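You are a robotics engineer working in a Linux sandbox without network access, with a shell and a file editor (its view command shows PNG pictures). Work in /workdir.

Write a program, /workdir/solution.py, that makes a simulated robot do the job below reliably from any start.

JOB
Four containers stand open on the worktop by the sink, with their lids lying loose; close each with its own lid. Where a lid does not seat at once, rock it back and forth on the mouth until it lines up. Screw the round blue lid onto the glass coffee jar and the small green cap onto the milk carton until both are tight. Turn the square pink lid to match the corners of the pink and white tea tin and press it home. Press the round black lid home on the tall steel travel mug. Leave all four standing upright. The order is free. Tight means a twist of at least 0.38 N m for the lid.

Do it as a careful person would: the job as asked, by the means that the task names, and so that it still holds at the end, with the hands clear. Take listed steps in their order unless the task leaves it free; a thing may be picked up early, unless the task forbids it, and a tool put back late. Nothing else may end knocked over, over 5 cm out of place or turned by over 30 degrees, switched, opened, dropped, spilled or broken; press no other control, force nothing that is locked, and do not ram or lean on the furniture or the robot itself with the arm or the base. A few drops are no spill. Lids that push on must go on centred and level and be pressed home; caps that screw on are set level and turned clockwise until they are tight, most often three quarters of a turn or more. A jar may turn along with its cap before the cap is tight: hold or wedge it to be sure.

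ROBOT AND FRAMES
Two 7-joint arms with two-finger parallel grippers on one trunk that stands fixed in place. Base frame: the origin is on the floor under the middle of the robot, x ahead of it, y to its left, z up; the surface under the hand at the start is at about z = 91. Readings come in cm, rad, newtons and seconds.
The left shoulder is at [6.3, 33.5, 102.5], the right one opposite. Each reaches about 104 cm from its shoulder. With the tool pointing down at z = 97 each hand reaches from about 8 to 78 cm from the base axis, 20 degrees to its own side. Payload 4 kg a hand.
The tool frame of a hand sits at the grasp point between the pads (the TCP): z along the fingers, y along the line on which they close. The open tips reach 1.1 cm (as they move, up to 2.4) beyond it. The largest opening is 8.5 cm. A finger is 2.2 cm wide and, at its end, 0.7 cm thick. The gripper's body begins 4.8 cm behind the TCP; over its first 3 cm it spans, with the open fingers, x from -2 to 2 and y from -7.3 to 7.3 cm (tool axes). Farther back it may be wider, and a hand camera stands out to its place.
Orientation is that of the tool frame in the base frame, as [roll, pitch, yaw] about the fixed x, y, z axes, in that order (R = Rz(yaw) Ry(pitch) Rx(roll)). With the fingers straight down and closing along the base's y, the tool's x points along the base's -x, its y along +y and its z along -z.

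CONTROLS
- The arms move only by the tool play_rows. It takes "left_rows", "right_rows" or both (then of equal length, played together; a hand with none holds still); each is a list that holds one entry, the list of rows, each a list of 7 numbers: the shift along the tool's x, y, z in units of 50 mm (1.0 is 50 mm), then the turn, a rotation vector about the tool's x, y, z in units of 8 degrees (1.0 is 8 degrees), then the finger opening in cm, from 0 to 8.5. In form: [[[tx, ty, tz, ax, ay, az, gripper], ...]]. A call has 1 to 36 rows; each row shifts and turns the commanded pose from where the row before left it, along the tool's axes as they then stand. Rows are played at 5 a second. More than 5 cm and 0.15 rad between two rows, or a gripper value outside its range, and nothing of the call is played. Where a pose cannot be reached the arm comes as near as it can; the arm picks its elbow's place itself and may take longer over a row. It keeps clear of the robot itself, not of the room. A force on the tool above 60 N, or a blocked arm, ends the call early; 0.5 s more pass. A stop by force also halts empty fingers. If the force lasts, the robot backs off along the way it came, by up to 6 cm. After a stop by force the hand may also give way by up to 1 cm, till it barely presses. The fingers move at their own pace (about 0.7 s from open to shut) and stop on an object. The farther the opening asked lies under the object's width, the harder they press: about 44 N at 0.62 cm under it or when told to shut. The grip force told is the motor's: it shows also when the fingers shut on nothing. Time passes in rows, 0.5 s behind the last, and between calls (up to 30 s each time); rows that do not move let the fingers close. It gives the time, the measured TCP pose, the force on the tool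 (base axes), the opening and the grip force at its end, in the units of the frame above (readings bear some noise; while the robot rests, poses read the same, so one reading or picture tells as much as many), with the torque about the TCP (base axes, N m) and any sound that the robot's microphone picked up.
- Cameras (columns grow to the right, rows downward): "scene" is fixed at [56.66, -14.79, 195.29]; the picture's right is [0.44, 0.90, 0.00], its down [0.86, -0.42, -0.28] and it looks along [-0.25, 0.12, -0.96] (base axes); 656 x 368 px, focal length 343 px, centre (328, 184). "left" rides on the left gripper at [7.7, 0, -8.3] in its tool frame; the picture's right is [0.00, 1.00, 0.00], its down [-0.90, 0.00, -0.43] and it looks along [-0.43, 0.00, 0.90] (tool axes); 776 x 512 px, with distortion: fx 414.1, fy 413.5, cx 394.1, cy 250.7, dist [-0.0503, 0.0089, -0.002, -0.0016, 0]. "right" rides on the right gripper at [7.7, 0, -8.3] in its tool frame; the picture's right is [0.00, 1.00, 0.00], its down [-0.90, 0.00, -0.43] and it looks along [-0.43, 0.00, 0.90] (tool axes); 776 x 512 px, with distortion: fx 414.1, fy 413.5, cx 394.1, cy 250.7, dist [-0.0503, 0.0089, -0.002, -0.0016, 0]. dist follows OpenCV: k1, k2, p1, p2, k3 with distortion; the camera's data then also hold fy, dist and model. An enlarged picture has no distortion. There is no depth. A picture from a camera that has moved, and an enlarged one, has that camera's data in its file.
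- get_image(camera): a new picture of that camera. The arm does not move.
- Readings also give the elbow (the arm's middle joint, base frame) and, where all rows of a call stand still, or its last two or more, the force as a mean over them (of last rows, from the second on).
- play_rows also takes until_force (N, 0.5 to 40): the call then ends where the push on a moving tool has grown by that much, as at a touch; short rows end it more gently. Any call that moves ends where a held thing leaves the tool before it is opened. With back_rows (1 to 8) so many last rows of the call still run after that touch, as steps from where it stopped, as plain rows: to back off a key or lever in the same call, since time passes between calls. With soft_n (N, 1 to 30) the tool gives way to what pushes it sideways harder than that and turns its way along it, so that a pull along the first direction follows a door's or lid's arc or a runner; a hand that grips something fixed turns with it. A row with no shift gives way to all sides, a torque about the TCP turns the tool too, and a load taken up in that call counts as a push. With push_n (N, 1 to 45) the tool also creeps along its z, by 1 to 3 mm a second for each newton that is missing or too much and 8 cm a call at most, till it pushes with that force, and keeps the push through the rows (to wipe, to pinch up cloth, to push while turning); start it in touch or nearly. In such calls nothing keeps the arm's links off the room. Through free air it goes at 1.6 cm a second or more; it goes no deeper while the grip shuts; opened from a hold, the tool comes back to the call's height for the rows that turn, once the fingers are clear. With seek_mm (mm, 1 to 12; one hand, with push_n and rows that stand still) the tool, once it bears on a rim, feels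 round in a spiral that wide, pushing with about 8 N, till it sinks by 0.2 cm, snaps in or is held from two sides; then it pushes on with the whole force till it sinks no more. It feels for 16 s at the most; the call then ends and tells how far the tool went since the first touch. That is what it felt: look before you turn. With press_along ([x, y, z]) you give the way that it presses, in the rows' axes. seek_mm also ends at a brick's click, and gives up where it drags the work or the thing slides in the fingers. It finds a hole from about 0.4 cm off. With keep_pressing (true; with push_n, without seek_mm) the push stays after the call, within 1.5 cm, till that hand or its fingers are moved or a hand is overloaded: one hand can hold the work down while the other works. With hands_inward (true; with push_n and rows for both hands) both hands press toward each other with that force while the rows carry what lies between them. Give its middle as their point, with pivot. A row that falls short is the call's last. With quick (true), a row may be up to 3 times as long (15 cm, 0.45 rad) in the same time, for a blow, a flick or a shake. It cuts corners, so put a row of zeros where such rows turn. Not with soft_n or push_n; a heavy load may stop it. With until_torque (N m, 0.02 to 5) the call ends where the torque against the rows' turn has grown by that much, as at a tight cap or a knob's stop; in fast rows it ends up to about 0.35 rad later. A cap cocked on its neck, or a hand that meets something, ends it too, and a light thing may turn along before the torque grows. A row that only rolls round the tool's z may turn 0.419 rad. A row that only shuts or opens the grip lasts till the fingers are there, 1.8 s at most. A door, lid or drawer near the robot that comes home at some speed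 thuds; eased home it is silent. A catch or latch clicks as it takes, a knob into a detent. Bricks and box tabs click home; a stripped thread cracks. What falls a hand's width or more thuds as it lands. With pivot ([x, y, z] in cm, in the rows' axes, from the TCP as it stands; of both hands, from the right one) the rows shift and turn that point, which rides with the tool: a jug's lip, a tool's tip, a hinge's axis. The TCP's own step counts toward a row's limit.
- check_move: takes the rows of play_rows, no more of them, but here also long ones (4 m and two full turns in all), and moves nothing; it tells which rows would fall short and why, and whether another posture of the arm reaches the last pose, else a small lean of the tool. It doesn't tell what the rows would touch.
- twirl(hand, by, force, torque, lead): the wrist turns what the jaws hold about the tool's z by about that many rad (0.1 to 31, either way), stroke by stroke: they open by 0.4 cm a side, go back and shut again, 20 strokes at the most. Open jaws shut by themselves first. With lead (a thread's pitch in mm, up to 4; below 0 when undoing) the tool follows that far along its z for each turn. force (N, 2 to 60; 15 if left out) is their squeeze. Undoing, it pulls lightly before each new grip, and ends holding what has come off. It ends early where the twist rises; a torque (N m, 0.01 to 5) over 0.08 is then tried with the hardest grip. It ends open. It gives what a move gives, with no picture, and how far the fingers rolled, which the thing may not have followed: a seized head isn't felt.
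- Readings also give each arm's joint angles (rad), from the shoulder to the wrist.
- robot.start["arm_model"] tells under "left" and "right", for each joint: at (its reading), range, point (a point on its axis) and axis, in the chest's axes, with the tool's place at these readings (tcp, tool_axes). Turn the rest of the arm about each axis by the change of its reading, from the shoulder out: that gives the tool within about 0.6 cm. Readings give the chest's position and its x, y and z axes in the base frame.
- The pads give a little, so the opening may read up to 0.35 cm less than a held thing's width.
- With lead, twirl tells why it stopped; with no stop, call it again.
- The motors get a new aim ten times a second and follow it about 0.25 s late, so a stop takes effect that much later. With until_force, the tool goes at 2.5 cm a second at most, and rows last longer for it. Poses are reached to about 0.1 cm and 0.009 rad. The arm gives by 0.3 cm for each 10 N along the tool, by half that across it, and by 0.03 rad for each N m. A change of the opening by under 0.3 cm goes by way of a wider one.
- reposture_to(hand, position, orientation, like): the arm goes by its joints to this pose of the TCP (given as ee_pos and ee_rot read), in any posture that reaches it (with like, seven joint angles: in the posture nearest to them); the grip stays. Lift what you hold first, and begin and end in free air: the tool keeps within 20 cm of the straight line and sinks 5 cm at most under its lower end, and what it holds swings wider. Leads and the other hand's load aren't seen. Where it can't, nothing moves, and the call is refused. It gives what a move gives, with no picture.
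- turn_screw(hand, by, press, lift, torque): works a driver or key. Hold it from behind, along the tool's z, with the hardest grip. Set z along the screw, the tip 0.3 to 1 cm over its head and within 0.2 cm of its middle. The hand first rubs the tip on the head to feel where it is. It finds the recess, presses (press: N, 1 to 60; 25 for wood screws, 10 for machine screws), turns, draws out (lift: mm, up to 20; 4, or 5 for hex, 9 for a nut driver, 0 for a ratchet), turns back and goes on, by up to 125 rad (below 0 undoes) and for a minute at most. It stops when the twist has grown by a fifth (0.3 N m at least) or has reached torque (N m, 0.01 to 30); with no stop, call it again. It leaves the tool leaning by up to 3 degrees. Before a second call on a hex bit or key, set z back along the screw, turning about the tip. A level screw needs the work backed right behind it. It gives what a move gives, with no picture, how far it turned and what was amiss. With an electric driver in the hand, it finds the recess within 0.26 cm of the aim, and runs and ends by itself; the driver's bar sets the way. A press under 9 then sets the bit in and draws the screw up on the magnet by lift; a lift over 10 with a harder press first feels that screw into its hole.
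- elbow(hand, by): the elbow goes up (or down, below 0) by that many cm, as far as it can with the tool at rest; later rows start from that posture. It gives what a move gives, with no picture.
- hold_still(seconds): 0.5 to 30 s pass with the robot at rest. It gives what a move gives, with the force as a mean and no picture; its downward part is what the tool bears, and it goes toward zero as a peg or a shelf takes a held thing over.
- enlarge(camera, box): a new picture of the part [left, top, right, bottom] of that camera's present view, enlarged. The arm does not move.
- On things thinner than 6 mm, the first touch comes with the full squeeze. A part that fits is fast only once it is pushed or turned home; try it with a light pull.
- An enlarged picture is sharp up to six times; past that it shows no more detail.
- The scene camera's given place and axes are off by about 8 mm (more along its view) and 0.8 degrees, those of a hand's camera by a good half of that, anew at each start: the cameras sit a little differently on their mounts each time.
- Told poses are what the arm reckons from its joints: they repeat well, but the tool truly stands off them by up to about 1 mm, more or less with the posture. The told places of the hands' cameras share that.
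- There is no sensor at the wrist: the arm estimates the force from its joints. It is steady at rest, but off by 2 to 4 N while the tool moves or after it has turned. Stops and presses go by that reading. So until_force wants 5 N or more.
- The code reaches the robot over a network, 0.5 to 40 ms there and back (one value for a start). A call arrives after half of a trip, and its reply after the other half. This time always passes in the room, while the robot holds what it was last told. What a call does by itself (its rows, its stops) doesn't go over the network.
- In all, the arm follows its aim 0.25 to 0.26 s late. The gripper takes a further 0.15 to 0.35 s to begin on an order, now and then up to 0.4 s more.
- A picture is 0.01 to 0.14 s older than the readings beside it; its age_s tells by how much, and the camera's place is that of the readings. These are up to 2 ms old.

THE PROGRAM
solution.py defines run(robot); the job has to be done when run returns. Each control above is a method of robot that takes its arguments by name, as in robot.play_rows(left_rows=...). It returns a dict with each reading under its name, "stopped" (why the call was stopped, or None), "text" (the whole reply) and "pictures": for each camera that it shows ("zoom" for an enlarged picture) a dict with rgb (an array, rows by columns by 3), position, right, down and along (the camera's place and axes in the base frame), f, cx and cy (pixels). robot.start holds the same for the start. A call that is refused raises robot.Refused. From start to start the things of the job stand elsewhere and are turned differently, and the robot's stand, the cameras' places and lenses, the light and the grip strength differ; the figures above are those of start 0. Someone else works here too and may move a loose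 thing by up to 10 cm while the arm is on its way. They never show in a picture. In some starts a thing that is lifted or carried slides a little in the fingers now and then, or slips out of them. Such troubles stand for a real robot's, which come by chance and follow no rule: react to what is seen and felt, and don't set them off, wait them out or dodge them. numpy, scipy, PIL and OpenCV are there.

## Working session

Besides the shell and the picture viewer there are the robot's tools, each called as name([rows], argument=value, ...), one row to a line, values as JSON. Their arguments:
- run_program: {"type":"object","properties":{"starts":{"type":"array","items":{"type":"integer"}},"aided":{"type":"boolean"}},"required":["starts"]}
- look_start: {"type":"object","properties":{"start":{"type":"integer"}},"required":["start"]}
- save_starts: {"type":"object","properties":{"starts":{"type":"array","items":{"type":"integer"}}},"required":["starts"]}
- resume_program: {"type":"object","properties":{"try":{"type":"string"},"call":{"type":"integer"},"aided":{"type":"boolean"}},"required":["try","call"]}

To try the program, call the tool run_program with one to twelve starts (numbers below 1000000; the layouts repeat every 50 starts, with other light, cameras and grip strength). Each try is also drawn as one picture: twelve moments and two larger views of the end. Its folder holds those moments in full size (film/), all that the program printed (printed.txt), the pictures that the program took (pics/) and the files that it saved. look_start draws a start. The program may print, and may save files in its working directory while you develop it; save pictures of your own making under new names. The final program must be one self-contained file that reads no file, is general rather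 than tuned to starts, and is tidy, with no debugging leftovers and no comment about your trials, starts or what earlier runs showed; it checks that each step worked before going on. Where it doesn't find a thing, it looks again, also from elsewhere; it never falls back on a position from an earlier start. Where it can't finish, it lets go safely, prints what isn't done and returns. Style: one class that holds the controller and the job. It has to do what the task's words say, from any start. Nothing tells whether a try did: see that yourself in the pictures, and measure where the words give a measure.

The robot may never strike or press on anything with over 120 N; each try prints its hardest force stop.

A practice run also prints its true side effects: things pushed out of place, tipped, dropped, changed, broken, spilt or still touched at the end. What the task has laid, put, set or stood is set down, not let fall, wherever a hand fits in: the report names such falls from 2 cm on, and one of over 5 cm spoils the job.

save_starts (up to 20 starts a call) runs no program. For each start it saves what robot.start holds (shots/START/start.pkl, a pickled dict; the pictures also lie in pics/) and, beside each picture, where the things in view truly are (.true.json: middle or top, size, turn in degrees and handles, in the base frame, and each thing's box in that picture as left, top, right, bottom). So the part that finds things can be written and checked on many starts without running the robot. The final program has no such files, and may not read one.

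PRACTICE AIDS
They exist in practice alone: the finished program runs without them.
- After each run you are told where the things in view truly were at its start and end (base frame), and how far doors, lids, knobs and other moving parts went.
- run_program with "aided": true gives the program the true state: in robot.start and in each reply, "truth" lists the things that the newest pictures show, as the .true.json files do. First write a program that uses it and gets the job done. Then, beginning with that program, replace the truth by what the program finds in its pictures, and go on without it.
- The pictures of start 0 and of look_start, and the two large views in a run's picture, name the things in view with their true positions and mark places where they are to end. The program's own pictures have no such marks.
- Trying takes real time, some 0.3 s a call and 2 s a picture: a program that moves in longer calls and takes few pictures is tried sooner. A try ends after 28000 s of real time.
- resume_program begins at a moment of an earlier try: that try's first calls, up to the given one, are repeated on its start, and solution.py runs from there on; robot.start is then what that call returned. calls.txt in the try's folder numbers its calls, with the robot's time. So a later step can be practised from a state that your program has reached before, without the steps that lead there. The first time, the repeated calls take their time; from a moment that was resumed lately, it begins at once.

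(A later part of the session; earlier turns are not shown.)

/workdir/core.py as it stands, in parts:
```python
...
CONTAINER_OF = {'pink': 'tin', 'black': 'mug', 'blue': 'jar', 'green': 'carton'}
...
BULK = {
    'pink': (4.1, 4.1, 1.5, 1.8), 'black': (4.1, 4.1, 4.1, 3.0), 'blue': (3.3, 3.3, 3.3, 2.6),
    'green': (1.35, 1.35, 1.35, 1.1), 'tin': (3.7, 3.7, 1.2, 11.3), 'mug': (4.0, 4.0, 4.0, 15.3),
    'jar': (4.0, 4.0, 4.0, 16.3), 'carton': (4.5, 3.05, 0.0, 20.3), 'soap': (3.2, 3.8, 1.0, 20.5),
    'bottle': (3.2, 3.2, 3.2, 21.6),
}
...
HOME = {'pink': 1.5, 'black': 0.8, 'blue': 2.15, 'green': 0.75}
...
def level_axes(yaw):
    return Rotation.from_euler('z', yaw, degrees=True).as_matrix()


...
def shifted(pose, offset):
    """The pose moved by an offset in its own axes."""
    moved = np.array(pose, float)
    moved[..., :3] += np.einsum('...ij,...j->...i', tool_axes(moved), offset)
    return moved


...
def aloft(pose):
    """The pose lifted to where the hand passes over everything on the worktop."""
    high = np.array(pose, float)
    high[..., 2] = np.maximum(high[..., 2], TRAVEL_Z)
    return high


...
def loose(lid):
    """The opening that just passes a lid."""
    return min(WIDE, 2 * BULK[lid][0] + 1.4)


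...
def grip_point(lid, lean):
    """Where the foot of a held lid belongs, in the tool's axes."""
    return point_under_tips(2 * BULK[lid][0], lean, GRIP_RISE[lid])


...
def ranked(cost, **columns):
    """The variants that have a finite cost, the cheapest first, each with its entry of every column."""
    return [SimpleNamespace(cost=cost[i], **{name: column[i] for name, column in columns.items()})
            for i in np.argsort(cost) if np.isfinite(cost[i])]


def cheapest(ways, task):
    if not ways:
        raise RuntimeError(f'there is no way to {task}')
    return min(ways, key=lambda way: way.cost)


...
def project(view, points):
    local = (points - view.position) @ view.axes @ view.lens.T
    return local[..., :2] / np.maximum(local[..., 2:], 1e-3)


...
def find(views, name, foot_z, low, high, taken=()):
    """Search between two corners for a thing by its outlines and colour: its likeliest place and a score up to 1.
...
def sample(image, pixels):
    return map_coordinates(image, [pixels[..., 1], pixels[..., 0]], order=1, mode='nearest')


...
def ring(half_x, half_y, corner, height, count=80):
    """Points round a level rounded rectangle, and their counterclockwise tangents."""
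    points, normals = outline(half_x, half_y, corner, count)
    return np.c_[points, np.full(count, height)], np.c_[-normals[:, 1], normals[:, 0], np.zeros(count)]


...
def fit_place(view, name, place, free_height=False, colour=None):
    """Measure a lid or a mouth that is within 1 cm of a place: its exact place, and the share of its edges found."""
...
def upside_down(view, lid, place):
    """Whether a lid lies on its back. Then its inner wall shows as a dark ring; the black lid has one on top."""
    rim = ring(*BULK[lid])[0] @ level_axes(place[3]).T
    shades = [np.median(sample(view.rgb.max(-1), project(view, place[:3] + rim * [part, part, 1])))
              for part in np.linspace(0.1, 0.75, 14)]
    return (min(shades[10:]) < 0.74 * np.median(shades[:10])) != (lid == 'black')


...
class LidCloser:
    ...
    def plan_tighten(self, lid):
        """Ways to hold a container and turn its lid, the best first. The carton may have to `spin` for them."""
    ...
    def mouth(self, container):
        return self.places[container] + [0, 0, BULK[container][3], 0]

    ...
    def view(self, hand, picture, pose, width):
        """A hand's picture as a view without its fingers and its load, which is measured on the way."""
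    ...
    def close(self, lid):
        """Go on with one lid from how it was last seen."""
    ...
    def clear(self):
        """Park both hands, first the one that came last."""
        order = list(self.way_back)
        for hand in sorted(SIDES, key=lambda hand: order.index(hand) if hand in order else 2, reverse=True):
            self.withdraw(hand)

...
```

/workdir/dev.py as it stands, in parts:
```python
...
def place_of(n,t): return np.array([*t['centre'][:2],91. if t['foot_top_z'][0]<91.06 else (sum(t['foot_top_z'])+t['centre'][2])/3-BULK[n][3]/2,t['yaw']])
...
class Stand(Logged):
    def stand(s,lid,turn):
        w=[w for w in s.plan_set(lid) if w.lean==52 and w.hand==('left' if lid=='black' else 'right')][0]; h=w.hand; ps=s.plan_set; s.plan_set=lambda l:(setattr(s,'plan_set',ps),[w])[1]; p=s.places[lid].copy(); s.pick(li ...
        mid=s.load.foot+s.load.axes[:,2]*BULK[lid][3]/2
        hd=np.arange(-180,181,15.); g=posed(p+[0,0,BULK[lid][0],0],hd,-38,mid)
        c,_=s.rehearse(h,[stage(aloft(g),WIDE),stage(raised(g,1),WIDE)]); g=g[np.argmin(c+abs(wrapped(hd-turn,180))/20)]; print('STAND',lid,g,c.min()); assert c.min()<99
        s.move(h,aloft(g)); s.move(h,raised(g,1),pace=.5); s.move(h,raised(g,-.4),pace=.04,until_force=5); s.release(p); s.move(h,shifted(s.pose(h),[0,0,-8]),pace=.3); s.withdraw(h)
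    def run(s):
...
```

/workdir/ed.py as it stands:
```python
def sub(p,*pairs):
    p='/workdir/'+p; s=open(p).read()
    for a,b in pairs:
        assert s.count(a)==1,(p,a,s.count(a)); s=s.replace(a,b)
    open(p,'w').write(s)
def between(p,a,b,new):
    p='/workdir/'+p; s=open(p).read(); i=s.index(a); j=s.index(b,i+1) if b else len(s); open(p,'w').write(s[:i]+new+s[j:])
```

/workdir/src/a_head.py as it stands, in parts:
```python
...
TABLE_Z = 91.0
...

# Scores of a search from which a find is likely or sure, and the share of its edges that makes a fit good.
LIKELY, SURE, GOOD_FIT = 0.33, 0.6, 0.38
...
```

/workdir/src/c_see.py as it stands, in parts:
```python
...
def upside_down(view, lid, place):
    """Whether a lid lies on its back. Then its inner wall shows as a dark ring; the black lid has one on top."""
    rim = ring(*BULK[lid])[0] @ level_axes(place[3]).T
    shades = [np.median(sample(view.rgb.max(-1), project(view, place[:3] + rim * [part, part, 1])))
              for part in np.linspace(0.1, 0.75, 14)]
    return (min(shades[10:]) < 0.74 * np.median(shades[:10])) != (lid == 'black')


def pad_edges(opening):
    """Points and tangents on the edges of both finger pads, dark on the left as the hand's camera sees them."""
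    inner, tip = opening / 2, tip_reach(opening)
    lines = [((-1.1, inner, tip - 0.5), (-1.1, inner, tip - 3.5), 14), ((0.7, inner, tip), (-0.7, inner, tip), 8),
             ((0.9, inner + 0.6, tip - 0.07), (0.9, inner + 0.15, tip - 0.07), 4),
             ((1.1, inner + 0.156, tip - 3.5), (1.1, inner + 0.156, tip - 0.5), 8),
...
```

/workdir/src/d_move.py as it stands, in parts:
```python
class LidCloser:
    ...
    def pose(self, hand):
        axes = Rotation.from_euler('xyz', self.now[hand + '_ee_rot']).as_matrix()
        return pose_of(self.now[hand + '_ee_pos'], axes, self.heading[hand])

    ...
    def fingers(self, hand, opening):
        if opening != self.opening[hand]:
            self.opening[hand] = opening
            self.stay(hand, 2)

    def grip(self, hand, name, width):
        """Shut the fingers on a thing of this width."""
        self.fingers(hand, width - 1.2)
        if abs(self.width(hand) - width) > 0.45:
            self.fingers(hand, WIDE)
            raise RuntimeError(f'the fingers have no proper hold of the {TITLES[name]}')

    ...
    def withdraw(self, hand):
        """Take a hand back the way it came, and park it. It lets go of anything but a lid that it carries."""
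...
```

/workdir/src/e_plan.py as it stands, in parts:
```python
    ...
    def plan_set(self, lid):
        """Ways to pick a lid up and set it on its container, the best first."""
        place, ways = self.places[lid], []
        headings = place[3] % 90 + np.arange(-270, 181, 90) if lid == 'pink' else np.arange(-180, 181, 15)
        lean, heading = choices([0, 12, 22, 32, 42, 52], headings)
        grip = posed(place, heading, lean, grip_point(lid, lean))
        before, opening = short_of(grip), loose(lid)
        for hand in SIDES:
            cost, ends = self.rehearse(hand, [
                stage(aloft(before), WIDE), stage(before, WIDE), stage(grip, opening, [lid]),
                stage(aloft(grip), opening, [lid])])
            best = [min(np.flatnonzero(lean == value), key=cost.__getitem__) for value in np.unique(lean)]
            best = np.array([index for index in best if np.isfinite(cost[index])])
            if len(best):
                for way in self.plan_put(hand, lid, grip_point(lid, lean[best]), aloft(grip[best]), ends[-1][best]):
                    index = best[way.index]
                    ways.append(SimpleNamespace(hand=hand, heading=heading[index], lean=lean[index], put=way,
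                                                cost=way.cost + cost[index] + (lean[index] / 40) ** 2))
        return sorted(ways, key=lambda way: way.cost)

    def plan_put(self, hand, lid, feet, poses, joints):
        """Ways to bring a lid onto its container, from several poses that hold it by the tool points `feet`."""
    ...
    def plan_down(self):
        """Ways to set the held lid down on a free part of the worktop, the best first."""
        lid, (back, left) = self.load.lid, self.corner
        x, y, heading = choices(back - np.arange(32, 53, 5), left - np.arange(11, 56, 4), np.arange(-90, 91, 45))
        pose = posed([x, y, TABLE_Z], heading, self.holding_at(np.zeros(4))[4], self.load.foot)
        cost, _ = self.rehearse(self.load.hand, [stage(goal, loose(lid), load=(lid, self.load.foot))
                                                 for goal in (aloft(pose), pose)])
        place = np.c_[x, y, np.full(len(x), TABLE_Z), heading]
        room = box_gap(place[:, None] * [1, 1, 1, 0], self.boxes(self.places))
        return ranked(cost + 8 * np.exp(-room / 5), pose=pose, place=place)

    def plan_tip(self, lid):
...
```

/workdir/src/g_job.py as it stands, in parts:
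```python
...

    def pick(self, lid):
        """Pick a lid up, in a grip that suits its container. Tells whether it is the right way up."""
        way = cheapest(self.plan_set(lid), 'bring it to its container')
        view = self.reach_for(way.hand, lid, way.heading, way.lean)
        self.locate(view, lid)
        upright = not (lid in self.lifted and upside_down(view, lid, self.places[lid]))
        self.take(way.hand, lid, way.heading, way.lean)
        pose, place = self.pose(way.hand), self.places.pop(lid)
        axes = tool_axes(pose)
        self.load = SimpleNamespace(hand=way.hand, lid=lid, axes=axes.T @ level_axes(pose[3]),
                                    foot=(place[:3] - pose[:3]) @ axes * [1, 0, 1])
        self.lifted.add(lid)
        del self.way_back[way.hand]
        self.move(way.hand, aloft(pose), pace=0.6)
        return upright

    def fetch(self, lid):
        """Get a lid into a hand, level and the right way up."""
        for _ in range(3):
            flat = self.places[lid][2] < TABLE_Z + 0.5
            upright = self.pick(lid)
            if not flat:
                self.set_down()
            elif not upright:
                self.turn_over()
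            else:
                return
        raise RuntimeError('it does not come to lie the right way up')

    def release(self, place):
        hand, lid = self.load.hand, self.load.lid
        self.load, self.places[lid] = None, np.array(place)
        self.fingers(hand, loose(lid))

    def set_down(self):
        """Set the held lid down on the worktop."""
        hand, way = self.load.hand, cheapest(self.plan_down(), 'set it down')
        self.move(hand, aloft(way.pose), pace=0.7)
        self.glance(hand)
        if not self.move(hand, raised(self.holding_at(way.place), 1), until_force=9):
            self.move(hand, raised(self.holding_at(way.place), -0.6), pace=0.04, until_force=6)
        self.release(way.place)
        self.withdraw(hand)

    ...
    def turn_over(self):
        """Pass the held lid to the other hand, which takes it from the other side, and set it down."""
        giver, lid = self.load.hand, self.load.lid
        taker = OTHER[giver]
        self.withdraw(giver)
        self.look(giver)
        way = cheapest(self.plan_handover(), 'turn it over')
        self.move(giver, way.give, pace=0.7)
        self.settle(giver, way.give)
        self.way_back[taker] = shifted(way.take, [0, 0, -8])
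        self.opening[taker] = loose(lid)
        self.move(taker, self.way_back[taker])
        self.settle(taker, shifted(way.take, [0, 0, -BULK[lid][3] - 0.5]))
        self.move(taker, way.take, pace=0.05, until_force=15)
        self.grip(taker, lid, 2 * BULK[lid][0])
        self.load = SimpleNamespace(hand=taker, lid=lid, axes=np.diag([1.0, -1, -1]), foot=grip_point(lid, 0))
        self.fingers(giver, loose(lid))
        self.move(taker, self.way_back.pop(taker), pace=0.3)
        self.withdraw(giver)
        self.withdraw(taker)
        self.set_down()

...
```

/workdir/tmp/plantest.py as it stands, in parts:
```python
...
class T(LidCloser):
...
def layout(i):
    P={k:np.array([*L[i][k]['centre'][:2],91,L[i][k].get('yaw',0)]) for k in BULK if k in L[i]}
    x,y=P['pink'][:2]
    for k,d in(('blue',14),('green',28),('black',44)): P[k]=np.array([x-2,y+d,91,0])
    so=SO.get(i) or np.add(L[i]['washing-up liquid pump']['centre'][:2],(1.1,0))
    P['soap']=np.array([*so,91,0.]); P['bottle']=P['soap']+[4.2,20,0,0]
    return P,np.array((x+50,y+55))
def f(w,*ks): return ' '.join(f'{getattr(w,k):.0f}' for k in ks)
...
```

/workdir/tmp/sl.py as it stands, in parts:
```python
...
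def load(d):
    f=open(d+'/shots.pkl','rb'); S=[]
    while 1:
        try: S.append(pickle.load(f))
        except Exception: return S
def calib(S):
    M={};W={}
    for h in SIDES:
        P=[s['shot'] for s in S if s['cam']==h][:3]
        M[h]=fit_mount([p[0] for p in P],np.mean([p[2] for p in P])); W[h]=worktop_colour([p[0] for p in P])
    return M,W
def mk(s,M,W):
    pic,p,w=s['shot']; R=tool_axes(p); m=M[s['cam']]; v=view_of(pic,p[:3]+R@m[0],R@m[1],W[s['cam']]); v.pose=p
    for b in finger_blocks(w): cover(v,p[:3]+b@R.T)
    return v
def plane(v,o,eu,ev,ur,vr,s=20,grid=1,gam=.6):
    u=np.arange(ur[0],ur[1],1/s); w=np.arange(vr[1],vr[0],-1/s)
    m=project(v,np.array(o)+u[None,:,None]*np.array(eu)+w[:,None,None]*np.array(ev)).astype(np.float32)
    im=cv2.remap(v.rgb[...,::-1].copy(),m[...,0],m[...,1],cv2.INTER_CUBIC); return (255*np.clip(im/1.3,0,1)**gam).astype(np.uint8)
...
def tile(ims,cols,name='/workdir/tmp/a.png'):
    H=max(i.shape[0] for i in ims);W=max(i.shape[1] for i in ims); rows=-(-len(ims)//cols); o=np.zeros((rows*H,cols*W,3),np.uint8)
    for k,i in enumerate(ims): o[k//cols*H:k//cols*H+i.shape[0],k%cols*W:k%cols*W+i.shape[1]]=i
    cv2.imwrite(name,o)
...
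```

```bash
cd /workdir && cat tmp/sl.py tmp/ud2.py tmp/plantest.py; grep -n "Trouble with the pink lid: there" -B12 runs/024_start56/log.txt | head -30 | cut -c1-200
```

```text
import sys,pickle,time,glob,os
sys.path.insert(0,'/workdir')
from core import *
from dev import place_of
np.set_printoptions(precision=2,suppress=True,linewidth=200)
def load(d):
    f=open(d+'/shots.pkl','rb'); S=[]
    while 1:
        try: S.append(pickle.load(f))
        except Exception: return S
def calib(S):
    M={};W={}
    for h in SIDES:
        P=[s['shot'] for s in S if s['cam']==h][:3]
        M[h]=fit_mount([p[0] for p in P],np.mean([p[2] for p in P])); W[h]=worktop_colour([p[0] for p in P])
    return M,W
def mk(s,M,W):
    pic,p,w=s['shot']; R=tool_axes(p); m=M[s['cam']]; v=view_of(pic,p[:3]+R@m[0],R@m[1],W[s['cam']]); v.pose=p
    for b in finger_blocks(w): cover(v,p[:3]+b@R.T)
    return v
def plane(v,o,eu,ev,ur,vr,s=20,grid=1,gam=.6):
    u=np.arange(ur[0],ur[1],1/s); w=np.arange(vr[1],vr[0],-1/s)
    m=project(v,np.array(o)+u[None,:,None]*np.array(eu)+w[:,None,None]*np.array(ev)).astype(np.float32)
    im=cv2.remap(v.rgb[...,::-1].copy(),m[...,0],m[...,1],cv2.INTER_CUBIC); return (255*np.clip(im/1.3,0,1)**gam).astype(np.uint8)
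def bgr(v): return np.ascontiguousarray((255*np.clip(v.rgb[...,::-1]/1.3,0,1)**.7).astype(np.uint8))
def tile(ims,cols,name='/workdir/tmp/a.png'):
    H=max(i.shape[0] for i in ims);W=max(i.shape[1] for i in ims); rows=-(-len(ims)//cols); o=np.zeros((rows*H,cols*W,3),np.uint8)
    for k,i in enumerate(ims): o[k//cols*H:k//cols*H+i.shape[0],k%cols*W:k%cols*W+i.shape[1]]=i
    cv2.imwrite(name,o)
def small(im,f=.5): return cv2.resize(im,None,fx=f,fy=f,interpolation=cv2.INTER_AREA)
import sys; sys.path.insert(0,'/workdir'); sys.path.insert(0,'/workdir/tmp')
import pickle
from core import *
np.set_printoptions(precision=2,suppress=True,linewidth=220)
K=pickle.load(open('tmp/close.pkl','rb'))
for l in CONTAINER_OF:
    for inv in (True,False):
        out=[]
        for i,(d,v,t) in enumerate(K[l,inv]):
            v.rgb=v.rgb.astype(np.float32); v.clear=v.clear.astype(np.float32)
            p,sh=fit_place(v,l,find([v],l,91,t[:2]-2,t[:2]+2)[0])
            pts=ring(*BULK[l])[0]@level_axes(p[3]).T
            s=np.arange(0.1,0.96,0.05)
            P=p[:3]+pts*np.c_[s,s,np.ones(len(s))][:,None]
            prof=np.median(sample(v.rgb.max(-1),project(v,P)),1)
            if i<3: print(l,inv,round(sh,2),(p-t)[:2],prof/np.median(prof[:10]))
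            out.append(prof[10:14].min()/np.median(prof[:10])); assert upside_down(v,l,p)==inv
        print('   ==',l,inv,np.array(out))
import sys,pickle,time,glob
sys.path.insert(0,'/workdir')
from core import *
np.set_printoptions(precision=1,suppress=True,linewidth=200)
st=pickle.load(open('/workdir/shots/0/start.pkl','rb'))
L=pickle.load(open('/workdir/tmp/layouts.pkl','rb'))
SO={0:(67.8,-29.2),1:(77.8,-24.9),2:(81.5,-25),3:(77.8,-25.8),6:(72.8,-32.5),8:(77.8,-33.3),10:(80.2,-25),19:(81.8,-20),4:(72.8,-25),13:(77.8,-28)}
class T(LidCloser):
    def __init__(s): super().__init__(SimpleNamespace(start=st))
    def pose(s,h): return PARKED[h]
    def joints(s,h): return np.array(PARKED_JOINTS)
def layout(i):
    P={k:np.array([*L[i][k]['centre'][:2],91,L[i][k].get('yaw',0)]) for k in BULK if k in L[i]}
    x,y=P['pink'][:2]
    for k,d in(('blue',14),('green',28),('black',44)): P[k]=np.array([x-2,y+d,91,0])
    so=SO.get(i) or np.add(L[i]['washing-up liquid pump']['centre'][:2],(1.1,0))
    P['soap']=np.array([*so,91,0.]); P['bottle']=P['soap']+[4.2,20,0,0]
    return P,np.array((x+50,y+55))
def f(w,*ks): return ' '.join(f'{getattr(w,k):.0f}' for k in ks)
def test(t,tag):
    o=[]; t0=time.time()
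    for lid,c in CONTAINER_OF.items():
        w=t.plan_set(lid) if 'set' in sys.argv else 0
        if w!=0: o.append(f"{lid[:3]} {w[0].hand[0]} {f(w[0],'lean','heading')}>{f(w[0].put,'heading','distance')} c{w[0].cost:.1f}" if w else lid+' NONE')
        t.places[lid]=t.mouth(c)-[0,0,HOME[lid],0]
        if lid in('blue','green'):
            w=t.plan_tighten(lid)
            o.append(f"HOLD {w[0].hand[0]} {w[0].hold.astype(int).tolist()} T {f(w[0].turn,'lean','heading','swing')} s{w[0].spin} c{w[0].cost:.1f}" if w else 'HOLD NONE')
    print(tag,' | '.join(o),f'{time.time()-t0:.0f}s',flush=True)
if __name__=='__main__':
    t=T()
    t.places,t.corner=layout(0)
    for h in SIDES:
        for lean in(0,22,42):
            p=np.array([0,0,0,0,lean,0.]); t.load=SimpleNamespace(hand=h,lid='black',foot=grip_point('black',lean),axes=tool_axes(p).T)
            t0=time.time(); w=t.plan_handover(); print(h,lean,len(w),w and (w[0].give,w[0].take,w[0].cost),time.time()-t0)
            w=t.plan_down(); print('  down',len(w),w[0].place,w[0].cost)
    t.load=None
    for i in range(20):
        t.places,t.corner=layout(i); test(t,i)
530-431 907.8 job/close/fetch/turn_over/withdraw/move l [ 27.9   50.01 124.12  -0.04  10.08   0.09] F [-2.6, 0.1, 1.5] T [0.57, -0.6, -0.36] w 8.17  pink[27.9, 50.0, 123.8]y90t10z122.2 
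531-432 911.7 job/close/fetch/turn_over/set_down/move l [ 47.85  15.74 119.91   0.    -0.     0.09] F [-3.1, 2.2, 2.0] T [0.03, -0.61, -0.26] w 8.17  pink[47.8, 15.8, 119.6]y90t0z118.7 
532-433 912.7 job/close/fetch/turn_over/set_down/glance/look/shoot l [ 47.82  15.78 119.96   0.    -0.     0.09] F [-3.1, 2.0, 2.0] T [0.18, -0.6, -0.41] w 8.17  
533-434 get_image job/close/fetch/turn_over/set_down/glance/look/shoot 
534-HELD pink 0.75 [ 0.    0.04  0.36 -0.34]
535-LOAD pink [0.   0.   1.16] err [ 0.02  0.02 -0.07]
536-FIT green 0.35 [35.74 -6.71 91.   -0.  ]
537-435 924.7 job/close/fetch/turn_over/set_down/move l [47.63 15.68 93.1   0.   -0.52 -0.03] F [0.7, -0.5, 0.3] T [0.08, 0.1, 0.07] w 8.17  pink[47.6, 15.7, 92.8]y90t1z91.8 
538-436 927.1 job/close/fetch/turn_over/set_down/move l [47.69 15.77 92.27  0.    0.   -0.03] F [-0.2, 0.9, 0.3] T [-0.07, -0.03, 0.08] w 8.17  pink[47.7, 15.8, 92.0]y90t0z91.0 ["stopped in row 9 (lef
539-437 928.4 job/close/fetch/turn_over/set_down/release/fingers l [47.69 15.77 92.27  0.   -0.    0.03] F [0.1, 0.5, -0.6] T [0.06, -0.02, 0.07] w 8.53  pink[47.7, 15.8, 91.9]y90t0z91.0 
540-438 931.5 job/close/fetch/turn_over/set_down/withdraw/rise/move l [ 47.57  15.82 119.98  -0.     0.17  -0.09] F [-0.4, -1.2, -1.6] T [0.14, -0.14, -0.09] w 8.53  
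541-439 935.0 job/close/fetch/turn_over/set_down/withdraw/move l [ 28.05  49.98 123.99   0.24   9.91   0.09] F [-0.2, -0.1, -0.1] T [-0.01, -0.11, -0.06] w 8.53  
542:Trouble with the pink lid: there is no way to bring it to its container.
--
555-451 955.7 job/regroup/survey/move r [ 49.97 -35.92 129.99  60.19  45.03  -0.02] F [2.6, -2.9, 2.5] T [0.05, 0.41, 0.46] w 8.53  
556-452 956.7 job/regroup/survey/shoot r [ 49.99 -36.01 129.98  60.13  45.09   0.02] F [2.6, -2.7, 2.7] T [-0.01, 0.47, 0.53] w 8.53  
557-453 get_image job/regroup/survey/shoot 
558-454 959.2 job/regroup/survey/move r [ 54.1  -22.01 133.95   9.86  40.91   0.07] F [3.9, -4.4, 2.5] T [0.74, 0.8, 0.51] w 8.53  
559-455 960.3 job/regroup/survey/shoot r [ 54.05 -21.99 133.99   9.93  40.91   0.03] F [3.7, -4.5, 3.0] T [0.74, 0.8, 0.27] w 8.53  
560-456 get_image job/regroup/survey/shoot 
561-457 962.0 job/regroup/survey/move r [ 35.91 -21.96 133.97   0.07  28.07  -0.08] F [5.2, -3.9, 2.6] T [0.87, 0.92, 0.15] w 8.53  
562-458 963.0 job/regroup/survey/shoot r [ 35.98 -21.94 133.98   0.07  27.9   -0.08] F [5.0, -4.1, 2.4] T [0.76, 0.88, 0.11] w 8.53  
563-459 get_image job/regroup/survey/shoot 
564-460 965.3 job/regroup/survey/withdraw/move r [ 27.97 -50.01 123.95   0.17  10.2    0.32] F [4.2, -2.8, 0.2] T [0.7, 0.8, 0.13] w 8.53  
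565-JOINTS [-0.805, -0.143, 0.0, 1.379, -0.131, 1.78, 0.77]
566-461 967.5 job/regroup/survey/withdraw r [ 28.02 -49.97 123.98   0.02  10.2    0.09] F [4.4, -3.7, 1.2] T [0.62, 0.9, 0.04] w 8.53  
567:Trouble with the pink lid: there is no way to bring it to its container.
--
1039-840 1740.5 job/regroup/survey/move r [ 50.07 -36.01 130.    59.88  44.81   0.06] F [1.6, 2.3, 2.3] T [-0.5, 0.02, -0.1] w 8.53  
1040-841 1741.5 job/regroup/survey/shoot r [ 50.05 -36.04 129.95  59.77  44.92   0.06] F [2.1, 2.4, 2.2] T [-0.46, 0.32, -0.06] w 8.53  
```

```bash
cd /workdir && cat > tmp/ud3.py <<'EOF'
import sys; sys.path.insert(0,'/workdir/tmp')
from sl import *
K=pickle.load(open('tmp/close.pkl','rb'))
print({k:len(v) for k,v in K.items()})
have={d for v in K.values() for d,_,_ in v}
for d in sorted(glob.glob('runs/02[34]*')):
    if d in have: continue
    S=load(d); M,W=calib(S)
    for s in S:
        if s['tag'].endswith('pick/reach_for/look'):
            v=mk(s,M,W); l=min(CONTAINER_OF,key=lambda l:np.linalg.norm(shifted(v.pose,[0,0,7])[:3]-s['T'][l]['centre']))
            t=s['T'][l]
            if t['foot_top_z'][0]>91.1 or 10<t['tilt']<170 or np.linalg.norm(s['places'][l][:2]-t['centre'][:2])>1.5: continue
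            v.rgb=v.rgb.astype(np.float16); v.clear=v.clear.astype(np.uint8)
            K[l,t['tilt']>90].append((d,v,place_of(l,t)))
    del S
pickle.dump(K,open('tmp/close.pkl','wb'))
print({k:len(v) for k,v in K.items()})
ims=[]
for inv in (True,False):
    for d,v,t in K['pink',inv][-12:]:
        v.rgb=v.rgb.astype(np.float32); h=level_axes(v.pose[3])
        ims.append(plane(v,t[:3]+[0,0,1.8],-h[:,1],h[:,0],(-5,5),(-5,5),20))
    while len(ims)%6: ims.append(ims[0]*0)
tile(ims,6)
EOF
python tmp/ud3.py
```

```text
{('pink', False): 15, ('black', False): 16, ('blue', False): 17, ('green', False): 14, ('blue', True): 2, ('green', True): 2, ('black', True): 2, ('pink', True): 2}
{('pink', False): 21, ('black', False): 24, ('blue', False): 25, ('green', False): 23, ('blue', True): 2, ('green', True): 3, ('black', True): 2, ('pink', True): 6}
```

View /workdir/tmp/a.png

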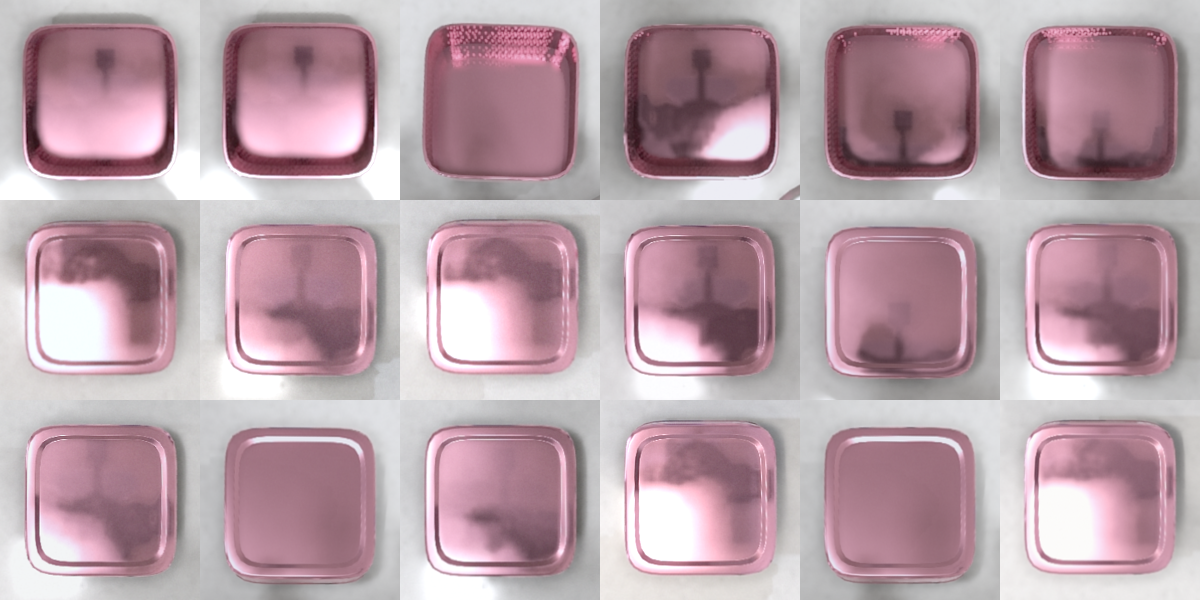

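```bash
cd /workdir && cat > tmp/ud2.py <<'EOF'
import sys; sys.path.insert(0,'/workdir'); sys.path.insert(0,'/workdir/tmp')
import pickle
from core import *
np.set_printoptions(precision=2,suppress=True,linewidth=220)
K=pickle.load(open('tmp/close.pkl','rb'))
s=np.arange(0.1,0.96,0.05); print(s[8:])
for l in CONTAINER_OF:
    for inv in (True,False):
        out=[];ok=0
        for i,(d,v,t) in enumerate(K[l,inv]):
            v.rgb=v.rgb.astype(np.float32); v.clear=v.clear.astype(np.float32)
            p,sh=fit_place(v,l,find([v],l,91,t[:2]-2,t[:2]+2)[0])
            pts=ring(*BULK[l])[0]@level_axes(p[3]).T
            P=p[:3]+pts*np.c_[s,s,np.ones(len(s))][:,None]
            pr=[np.median(sample(f,project(v,P)),1) for f in (v.rgb.max(-1),v.rgb.min(-1),v.rgb.min(-1)/(v.rgb.max(-1)+.01))]
            out.append([q/np.median(q[:10]) for q in pr]); ok+=upside_down(v,l,p)==inv; v.rgb=None
        out=np.array(out)[...,8:]; print('==',l,inv,ok,len(out))
        for k in ((0,1,2) if l=='pink' else (0,)): print('  ',k,'min',out[:,k].min(0),'max',out[:,k].max(0))
        print('     stat',np.sort(out[:,0,2:6].min(1)))
EOF
python tmp/ud2.py
```

```text
[0.5  0.55 0.6  0.65 0.7  0.75 0.8  0.85 0.9  0.95]
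== pink True 3 6
   0 min [0.95 0.95 0.94 0.92 0.61 0.42 0.41 0.39 0.51 0.79] max [1.13 1.16 1.21 1.26 1.22 1.05 0.87 0.81 1.11 1.65]
   1 min [0.95 0.94 0.94 0.85 0.57 0.32 0.25 0.23 0.44 1.15] max [1.11 1.19 1.22 1.25 1.22 0.94 0.74 0.67 1.04 2.24]
   2 min [0.99 1.   0.99 0.95 0.91 0.85 0.6  0.61 0.85 1.44] max [1.02 1.03 1.03 1.02 1.   0.96 0.87 0.83 1.   1.68]
     stat [0.42 0.43 0.7  0.92 0.92 1.05]
== pink False 21 21
   0 min [0.72 0.8  0.91 0.93 0.92 0.79 1.07 0.9  0.76 0.79] max [1.17 1.42 1.49 1.54 1.55 1.38 1.87 1.61 1.52 1.33]
   1 min [0.72 0.77 0.9  0.92 0.91 0.8  1.12 0.89 0.79 1.27] max [1.17 1.43 1.48 1.55 1.55 1.39 2.15 1.61 1.66 2.22]
   2 min [0.98 0.98 0.98 0.98 0.99 0.98 1.01 0.99 1.01 1.59] max [1.01 1.01 1.02 1.03 1.03 1.04 1.15 1.04 1.25 1.72]
     stat [0.79 0.89 0.91 0.92 0.94 0.95 0.96 0.98 1.   1.   1.01 1.02 1.08 1.13 1.15 1.21 1.23 1.26 1.35 1.37 1.38]
== black True 2 2
   0 min [0.96 0.94 0.94 0.92 0.9  0.89 0.89 0.76 0.67 1.6 ] max [0.98 0.97 0.96 0.95 0.93 0.92 0.96 0.83 0.79 1.62]
     stat [0.89 0.92]
== black False 24 24
   0 min [0.95 0.93 0.86 0.74 0.33 0.27 0.39 0.83 0.55 1.36] max [1.02 1.04 1.01 1.02 0.73 0.58 1.01 1.2  1.5  2.9 ]
     stat [0.27 0.28 0.29 0.31 0.35 0.36 0.36 0.4  0.42 0.43 0.44 0.44 0.44 0.45 0.47 0.47 0.5  0.5  0.51 0.52 0.52 0.56 0.57 0.58]
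== blue True 2 2
   0 min [0.78 0.71 0.69 0.62 0.6  0.64 0.6  0.6  0.97 1.42] max [0.79 0.72 0.7  0.67 0.63 0.65 0.64 0.66 1.   1.5 ]
     stat [0.6  0.63]
== blue False 25 25
   0 min [0.98 0.97 0.97 0.97 0.97 0.97 0.93 0.85 0.92 0.84] max [1.19 1.25 1.31 1.37 1.42 1.44 1.53 1.46 1.65 1.55]
     stat [0.97 0.97 0.98 0.98 0.99 0.99 0.99 1.   1.   1.   1.   1.   1.01 1.02 1.03 1.03 1.07 1.11 1.11 1.16 1.16 1.17 1.25 1.27 1.31]
== green True 3 3
   0 min [0.77 0.77 0.73 0.66 0.51 0.58 0.69 0.88 1.21 1.54] max [0.99 0.92 0.87 0.66 0.69 0.9  1.08 1.61 2.23 2.59]
     stat [0.51 0.62 0.66]
== green False 23 23
   0 min [0.99 0.98 0.96 0.89 0.88 1.03 1.06 0.94 0.78 0.99] max [1.01 1.02 1.02 1.07 1.09 1.21 1.24 1.27 1.2  1.56]
     stat [0.88 0.89 0.92 0.94 0.95 0.96 0.96 0.97 0.97 0.98 0.98 0.98 0.99 0.99 0.99 0.99 0.99 1.   1.   1.   1.   1.01 1.02]
```

```bash
cd /workdir && cat > tmp/e2.py <<'EOF'
import sys; sys.path.insert(0,'/workdir')
from ed import *
sub('src/c_see.py',
('''    """Whether a lid lies on its back. Then its inner wall shows as a dark ring; the black lid has one on top."""
    rim = ring(*BULK[lid])[0] @ level_axes(place[3]).T
    shades = [np.median(sample(view.rgb.max(-1), project(view, place[:3] + rim * [part, part, 1])))
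              for part in np.linspace(0.1, 0.75, 14)]
    return (min(shades[10:]) < 0.74 * np.median(shades[:10])) != (lid == 'black')
''','''    """Whether a lid lies on its back.

    Then its inner wall shows as a dark ring, or as one of deeper colour in the glossy pink lid. The black lid
    has its dark ring on top instead.
    """
    rim, light = ring(*BULK[lid])[0] @ level_axes(place[3]).T, view.rgb.max(-1)
    field = view.rgb.min(-1) / (light + 0.01) if lid == 'pink' else light
    shades = np.array([np.median(sample(field, project(view, place[:3] + rim * [part, part, 1])))
                       for part in np.linspace(0.1, 0.85, 16)])
    shades /= np.median(shades[:10])
    return shades[14:].min() < 0.92 if lid == 'pink' else (shades[10:14].min() < 0.76) != (lid == 'black')
'''))
sub('src/e_plan.py',
('''        """Ways to pick a lid up and set it on its container, the best first."""''',
 '''        """Ways to pick a lid up. The direct ones lead on to its container in the same grip."""'''),
('''                for way in self.plan_put(hand, lid, grip_point(lid, lean[best]), aloft(grip[best]), ends[-1][best]):
                    index = best[way.index]
                    ways.append(SimpleNamespace(hand=hand, heading=heading[index], lean=lean[index], put=way,
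                                                cost=way.cost + cost[index] + (lean[index] / 40) ** 2))
        return sorted(ways, key=lambda way: way.cost)
''','''                onward = np.full(len(best), DETOUR)
                for way in self.plan_put(hand, lid, grip_point(lid, lean[best]), aloft(grip[best]), ends[-1][best]):
                    onward[way.index] = min(onward[way.index], way.cost)
                ways += ranked(cost[best] + onward + (lean[best] / 40) ** 2, hand=[hand] * len(best),
                               heading=heading[best], lean=lean[best], direct=onward < DETOUR)
        return ways
'''),
('''        """Ways to set the held lid down on a free part of the worktop, the best first."""''',
 '''        """Ways to set the held lid down on free worktop: where it can go on to its container, if may be."""'''),
('''        return ranked(cost + 8 * np.exp(-room / 5), pose=pose, place=place)
''','''        ways, tried = ranked(cost + 8 * np.exp(-room / 5) + 0.05 * abs(y), pose=pose, place=place), []
        for way in ways:
            if len(tried) < 8 and all(np.linalg.norm((way.place - spot)[:2]) > 7 for spot in tried):
                self.places[lid] = way.place
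                direct = any(onward.direct for onward in self.plan_set(lid))
                tried.append(self.places.pop(lid))
                if direct:
                    return [way]
        return ways
'''))
sub('src/a_head.py',('''# Scores of a search''','''# What it adds to the cost of a plan that a lid has to be set down and taken anew on its way.
DETOUR = 30.0

# Scores of a search'''))
sub('src/g_job.py',
('''    def pick(self, lid):
        """Pick a lid up, in a grip that suits its container. Tells whether it is the right way up."""
        way = cheapest(self.plan_set(lid), 'bring it to its container')
''','''    def pick(self, lid, way):
        """Pick a lid up. Tells whether it is the right way up."""
'''),
('''        """Get a lid into a hand, level and the right way up."""
        for _ in range(3):
            flat = self.places[lid][2] < TABLE_Z + 0.5
            upright = self.pick(lid)
            if not flat:
                self.set_down()
            elif not upright:
                self.turn_over()
            else:
                return
        raise RuntimeError('it does not come to lie the right way up')
''','''        """Get a lid into a hand, level, the right way up and in a grip that suits its container."""
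        for _ in range(3):
            way, flat = cheapest(self.plan_set(lid), 'pick it up'), self.places[lid][2] < TABLE_Z + 0.5
            upright = self.pick(lid, way)
            if flat and upright and way.direct:
                return
            if flat and not upright:
                self.turn_over()
            self.set_down()
        raise RuntimeError('no grip on it suits its container')
'''),
('''    def release(self, place):
        hand, lid = self.load.hand, self.load.lid
        self.load, self.places[lid] = None, np.array(place)
        self.fingers(hand, loose(lid))

''',''),
('''        hand, way = self.load.hand, cheapest(self.plan_down(), 'set it down')
''','''        hand, lid = self.load.hand, self.load.lid
        self.withdraw(hand)
        way = cheapest(self.plan_down(), 'set it down')
'''),
('''        self.release(way.place)
''','''        self.load, self.places[lid] = None, way.place
        self.fingers(hand, loose(lid))
'''),
('''which takes it from the other side, and set it down."""''','''which takes it from the other side."""'''),
('''        self.withdraw(giver)
        self.withdraw(taker)
        self.set_down()
''','''        self.withdraw(giver)
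'''))
sub('dev.py',
("w=[w for w in s.plan_set(lid) if","w=[w for w in sorted(s.plan_set(lid),key=lambda w:w.cost) if"),
("ps=s.plan_set; s.plan_set=lambda l:(setattr(s,'plan_set',ps),[w])[1]; p=s.places[lid].copy(); s.pick(lid)","p=s.places[lid].copy(); s.pick(lid,w)"),
("s.release(p);","s.load=None; s.places[lid]=p+[0,0,5,0]; s.fingers(h,loose(lid));"))
EOF
python tmp/e2.py && ./build.sh && python tmp/ud2.py | grep == ; python - <<'EOF'
import sys; sys.path.insert(0,'/workdir/tmp')
from plantest import *
D=[]
for i in range(20):
    P,c=layout(i); N=['tin','jar','carton','mug']
    print(i,c,' '.join(f"{n}{(P[n][:2]-c)}" for n in N+['soap']), 'mind',round(min(np.linalg.norm(P[a][:2]-P[b][:2]) for a in N for b in N if a<b),1),'soap',round(min(np.linalg.norm(P[a][:2]-P['soap'][:2]) for a in N),1),'bot',round(min(np.linalg.norm(P[a][:2]-P['bottle'][:2]) for a in N),1))
EOF
```

```text
1500 core.py
== pink True 6 6
== pink False 21 21
== black True 2 2
== black False 24 24
== blue True 2 2
== blue False 25 25
== green True 3 3
== green False 23 23
0 [80. 27.] tin[-22.  -54.3] jar[-42.  -22.6] carton[-29.2 -41.5] mug[-26.2 -21.7] soap[-12.2 -56.2] mind 14.7 soap 10.0 bot 21.9
1 [90. 32.] tin[-23.4 -61.8] jar[-31.8 -46. ] carton[-35.  -33.7] mug[-14.9  -9.2] soap[-12.2 -56.9] mind 12.7 soap 12.2 bot 25.5
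2 [90. 27.] tin[-19.4 -45.1] jar[-37.8 -46.3] carton[-30.  -23.6] mug[-38.7  -4.8] soap[ -8.5 -52. ] mind 18.4 soap 12.9 bot 20.0
3 [90. 32.] tin[-23.9 -56.7] jar[-32.  -44.5] carton[-20.7 -23.2] mug[-38.5  -8.7] soap[-12.2 -57.8] mind 14.6 soap 11.8 bot 19.4
4 [85. 32.] tin[-29.7 -51.7] jar[-38.7 -33.9] carton[-36.5 -13.1] mug[-23.6 -15.7] soap[-12.2 -57. ] mind 13.2 soap 18.3 bot 26.2
5 [80. 37.] tin[-40.8 -59.7] jar[-39.8 -44.8] carton[-22.9 -18.4] mug[-33.6 -32. ] soap[-12.2 -61.4] mind 14.2 soap 28.7 bot 27.3
6 [85. 27.] tin[-22.9 -61.3] jar[-22.7 -49.3] carton[-37.9 -25.7] mug[-23.7 -18.4] soap[-12.2 -59.5] mind 12.0 soap 10.9 bot 17.7
7 [80. 37.] tin[-32.  -61.1] jar[-34.5 -44.7] carton[-31.9 -28.9] mug[-19.2 -28.1] soap[-12.2 -55.3] mind 12.7 soap 20.6 bot 13.3
8 [90. 27.] tin[-23.6 -53.2] jar[-39.6 -42.6] carton[-12.7 -27. ] mug[-30.2 -19.3] soap[-12.2 -60.3] mind 19.1 soap 13.4 bot 14.1
9 [80. 27.] tin[-27.  -61.7] jar[-30.9 -36.2] carton[-30.6 -22. ] mug[-33.5  -5.9] soap[-17.2 -52. ] mind 14.2 soap 13.8 bot 18.4
10 [90. 27.] tin[-23.8 -61.6] jar[-17.9 -27.3] carton[-23.5 -43.3] mug[-36.2 -26. ] soap[ -9.8 -52. ] mind 17.0 soap 16.2 bot 13.2
11 [85. 32.] tin[-27.3 -45.7] jar[-22.7 -22.2] carton[-41.1 -24.6] mug[-25.1  -7.3] soap[-16.4 -52. ] mind 15.1 soap 12.6 bot 14.4
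12 [80. 32.] tin[-25.  -47.4] jar[-38.6 -48.1] carton[-37.5 -23.8] mug[-19.3 -19.7] soap[-12.2 -57.7] mind 13.6 soap 16.4 bot 19.6
13 [90. 32.] tin[-31.5 -58.4] jar[-44.8 -31.1] carton[-27.3 -33.8] mug[-39.1  -5.5] soap[-12.2 -60. ] mind 17.7 soap 19.4 bot 20.3
14 [80. 32.] tin[-26. -58.] jar[-31.7 -43.1] carton[-19.2 -28.8] mug[-23.6 -11.8] soap[-12.2 -59.5] mind 16.0 soap 13.9 bot 15.5
15 [85. 32.] tin[-26.1 -56.4] jar[-19.7 -33.2] carton[-37.3 -30.9] mug[-31.2 -19.2] soap[-12.2 -58. ] mind 13.2 soap 14.0 bot 12.6
16 [85. 32.] tin[-22.4 -60. ] jar[-23.8 -43.8] carton[-28.7 -29.2] mug[-21.1 -13.9] soap[-12.2 -57.3] mind 15.4 soap 10.6 bot 17.1
17 [85. 32.] tin[-24.1 -53.1] jar[-41.5 -42.2] carton[-19.1 -29.4] mug[-32.7 -24.6] soap[-12.2 -58.7] mind 14.4 soap 13.2 bot 14.5
18 [85. 32.] tin[-31.4 -58. ] jar[-26.7 -25.2] carton[-22.9 -43.3] mug[-18.  -11.7] soap[-12.2 -58.1] mind 16.1 soap 18.3 bot 15.8
19 [90. 32.] tin[-35.  -55.6] jar[-24.1 -33.1] carton[-12.8  -6.3] mug[-25.5  -6.3] soap[ -8.2 -52. ] mind 12.7 soap 24.7 bot 20.1
```

```bash
cd /workdir && cat > tmp/synth.py <<'EOF'
import os; os.environ['OMP_NUM_THREADS']=os.environ['OPENBLAS_NUM_THREADS']='1'
import sys; sys.path.insert(0,'/workdir/tmp')
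from plantest import *
R={'tin':(-41,-19,-62,-45),'jar':(-45,-17,-50,-22),'carton':(-42,-12,-44,-6),'mug':(-40,-14,-33,-5)}
def synth(k):
    g=np.random.default_rng(k); c=np.array([g.choice([80,85,90.]),g.choice([27,32,32,37.])])
    while 1:
        P={n:np.r_[c+[g.uniform(*r[:2]),g.uniform(*r[2:])],91,g.uniform(0,180)] for n,r in R.items()}
        so=c+([-12.2,g.uniform(-61.5,-55)] if g.random()<.75 else [g.uniform(-17.5,-8),-52])
        P['soap']=np.r_[so,91,0]; P['bottle']=P['soap']+[4.2,20,0,0]
        d=lambda a,b:np.linalg.norm((P[a]-P[b])[:2])
        if all(d(a,b)>12 for a in R for b in R if a<b) and all(d(a,b)>10 for a in R for b in('soap','bottle')): break
    x,y=c-[50,55]; P['pink']=np.array([x,y,91,0])
    for n,e in(('blue',14),('green',28),('black',44)): P[n]=np.array([x-2,y+e,91,0])
    return P,c
def test(t,tag):
    o=[]; t0=time.time()
    for lid,c in CONTAINER_OF.items():
        w=t.plan_set(lid); w=w and cheapest(w,'')
        o.append(f"{lid[:3]} {w.hand[0]} {f(w,'lean','heading')} c{w.cost:.1f}"+' NONE'*(not w.direct) if w else lid+' NONE')
        t.places[lid]=t.mouth(c)-[0,0,HOME[lid],0]
        if lid in('blue','green'):
            w=t.plan_tighten(lid)
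            o.append(f"HOLD {w[0].hand[0]} {w[0].hold.astype(int).tolist()} T {f(w[0].turn,'lean','heading','swing')} s{w[0].spin} c{w[0].cost:.1f}" if w else 'HOLD NONE')
    print(tag,' | '.join(o),f'{time.time()-t0:.0f}s',flush=True)
if __name__=='__main__':
    t=T()
    for k in eval(sys.argv[1]):
        t.places,t.corner=synth(k); test(t,k)
EOF
nohup nice -n 19 python tmp/synth.py "range(0,200)" > tmp/synth.txt 2>&1 &
sleep 90; cat /workdir/tmp/synth.txt; cd /workdir; printf "0 0 Logged\n" > tmp/mixed.txt
```

```text
0 pin r 12 90 c1.5 | bla l 42 -90 c2.7 | blu r 22 75 c1.3 | HOLD l [-110, 0, 87, 7] T 15 80 40 s0 c4.2 | gre l 32 -75 c2.1 | HOLD r [0, 0, 75, 7] T 28 22 75 s30 c6.2 11s
1 pin r 12 90 c1.6 | bla l 22 -90 c2.0 | blu r 22 30 c1.5 | HOLD r [70, 0, 73, 10] T 28 -68 75 s0 c6.2 | gre l 22 -90 c1.4 | HOLD l [-180, 0, 75, 7] T 28 90 120 s75 c5.9 12s
2 pin r 12 0 c1.6 | bla l 32 -75 c1.9 | blu r 32 75 c1.9 | HOLD l [-20, 0, 87, 7] T 28 5 40 s0 c5.0 | gre l 32 -75 c1.9 | HOLD r [0, 0, 75, 7] T 28 38 75 s30 c6.6 11s
3 pin r 12 90 c1.5 | bla r 42 75 c2.5 | blu r 22 60 c1.3 | HOLD l [-90, 0, 87, 7] T 28 110 40 s0 c4.4 | gre l 22 -60 c1.7 | HOLD r [0, 0, 88, 7] T 28 38 75 s15 c5.6 10s
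4 pin r 22 90 c1.6 | bla l 22 -60 c1.4 | blu r 22 75 c1.3 | HOLD l [-90, 0, 87, 7] T 28 95 40 s0 c4.6 | gre l 42 -90 c2.6 | HOLD l [0, 0, 88, 7] T 52 50 40 s105 c7.9 9s
5 pin r 32 90 c2.4 | bla l 22 -60 c1.7 | blu l 32 -30 c2.9 | HOLD l [-100, 0, 87, 7] T 28 112 75 s0 c4.0 | gre l 22 -75 c1.6 | HOLD r [0, 0, 75, 10] T 15 -8 75 s30 c6.3 11s
6 pin r 22 90 c2.2 | bla l 22 -90 c1.7 | blu r 22 60 c1.8 | HOLD l [-60, 0, 87, 10] T 40 80 40 s0 c11.3 | gre r 22 75 c1.5 | HOLD l [-180, 0, 75, 7] T 15 75 120 s0 c2.9 10s
7 pin r 32 90 c2.0 | bla l 32 -75 c2.6 | blu l 42 -45 c2.7 | HOLD r [90, 0, 87, 7] T 15 -52 75 s0 c4.5 | gre l 22 -75 c1.5 | HOLD l [0, 0, 75, 7] T 28 90 120 s75 c5.9 10s
```

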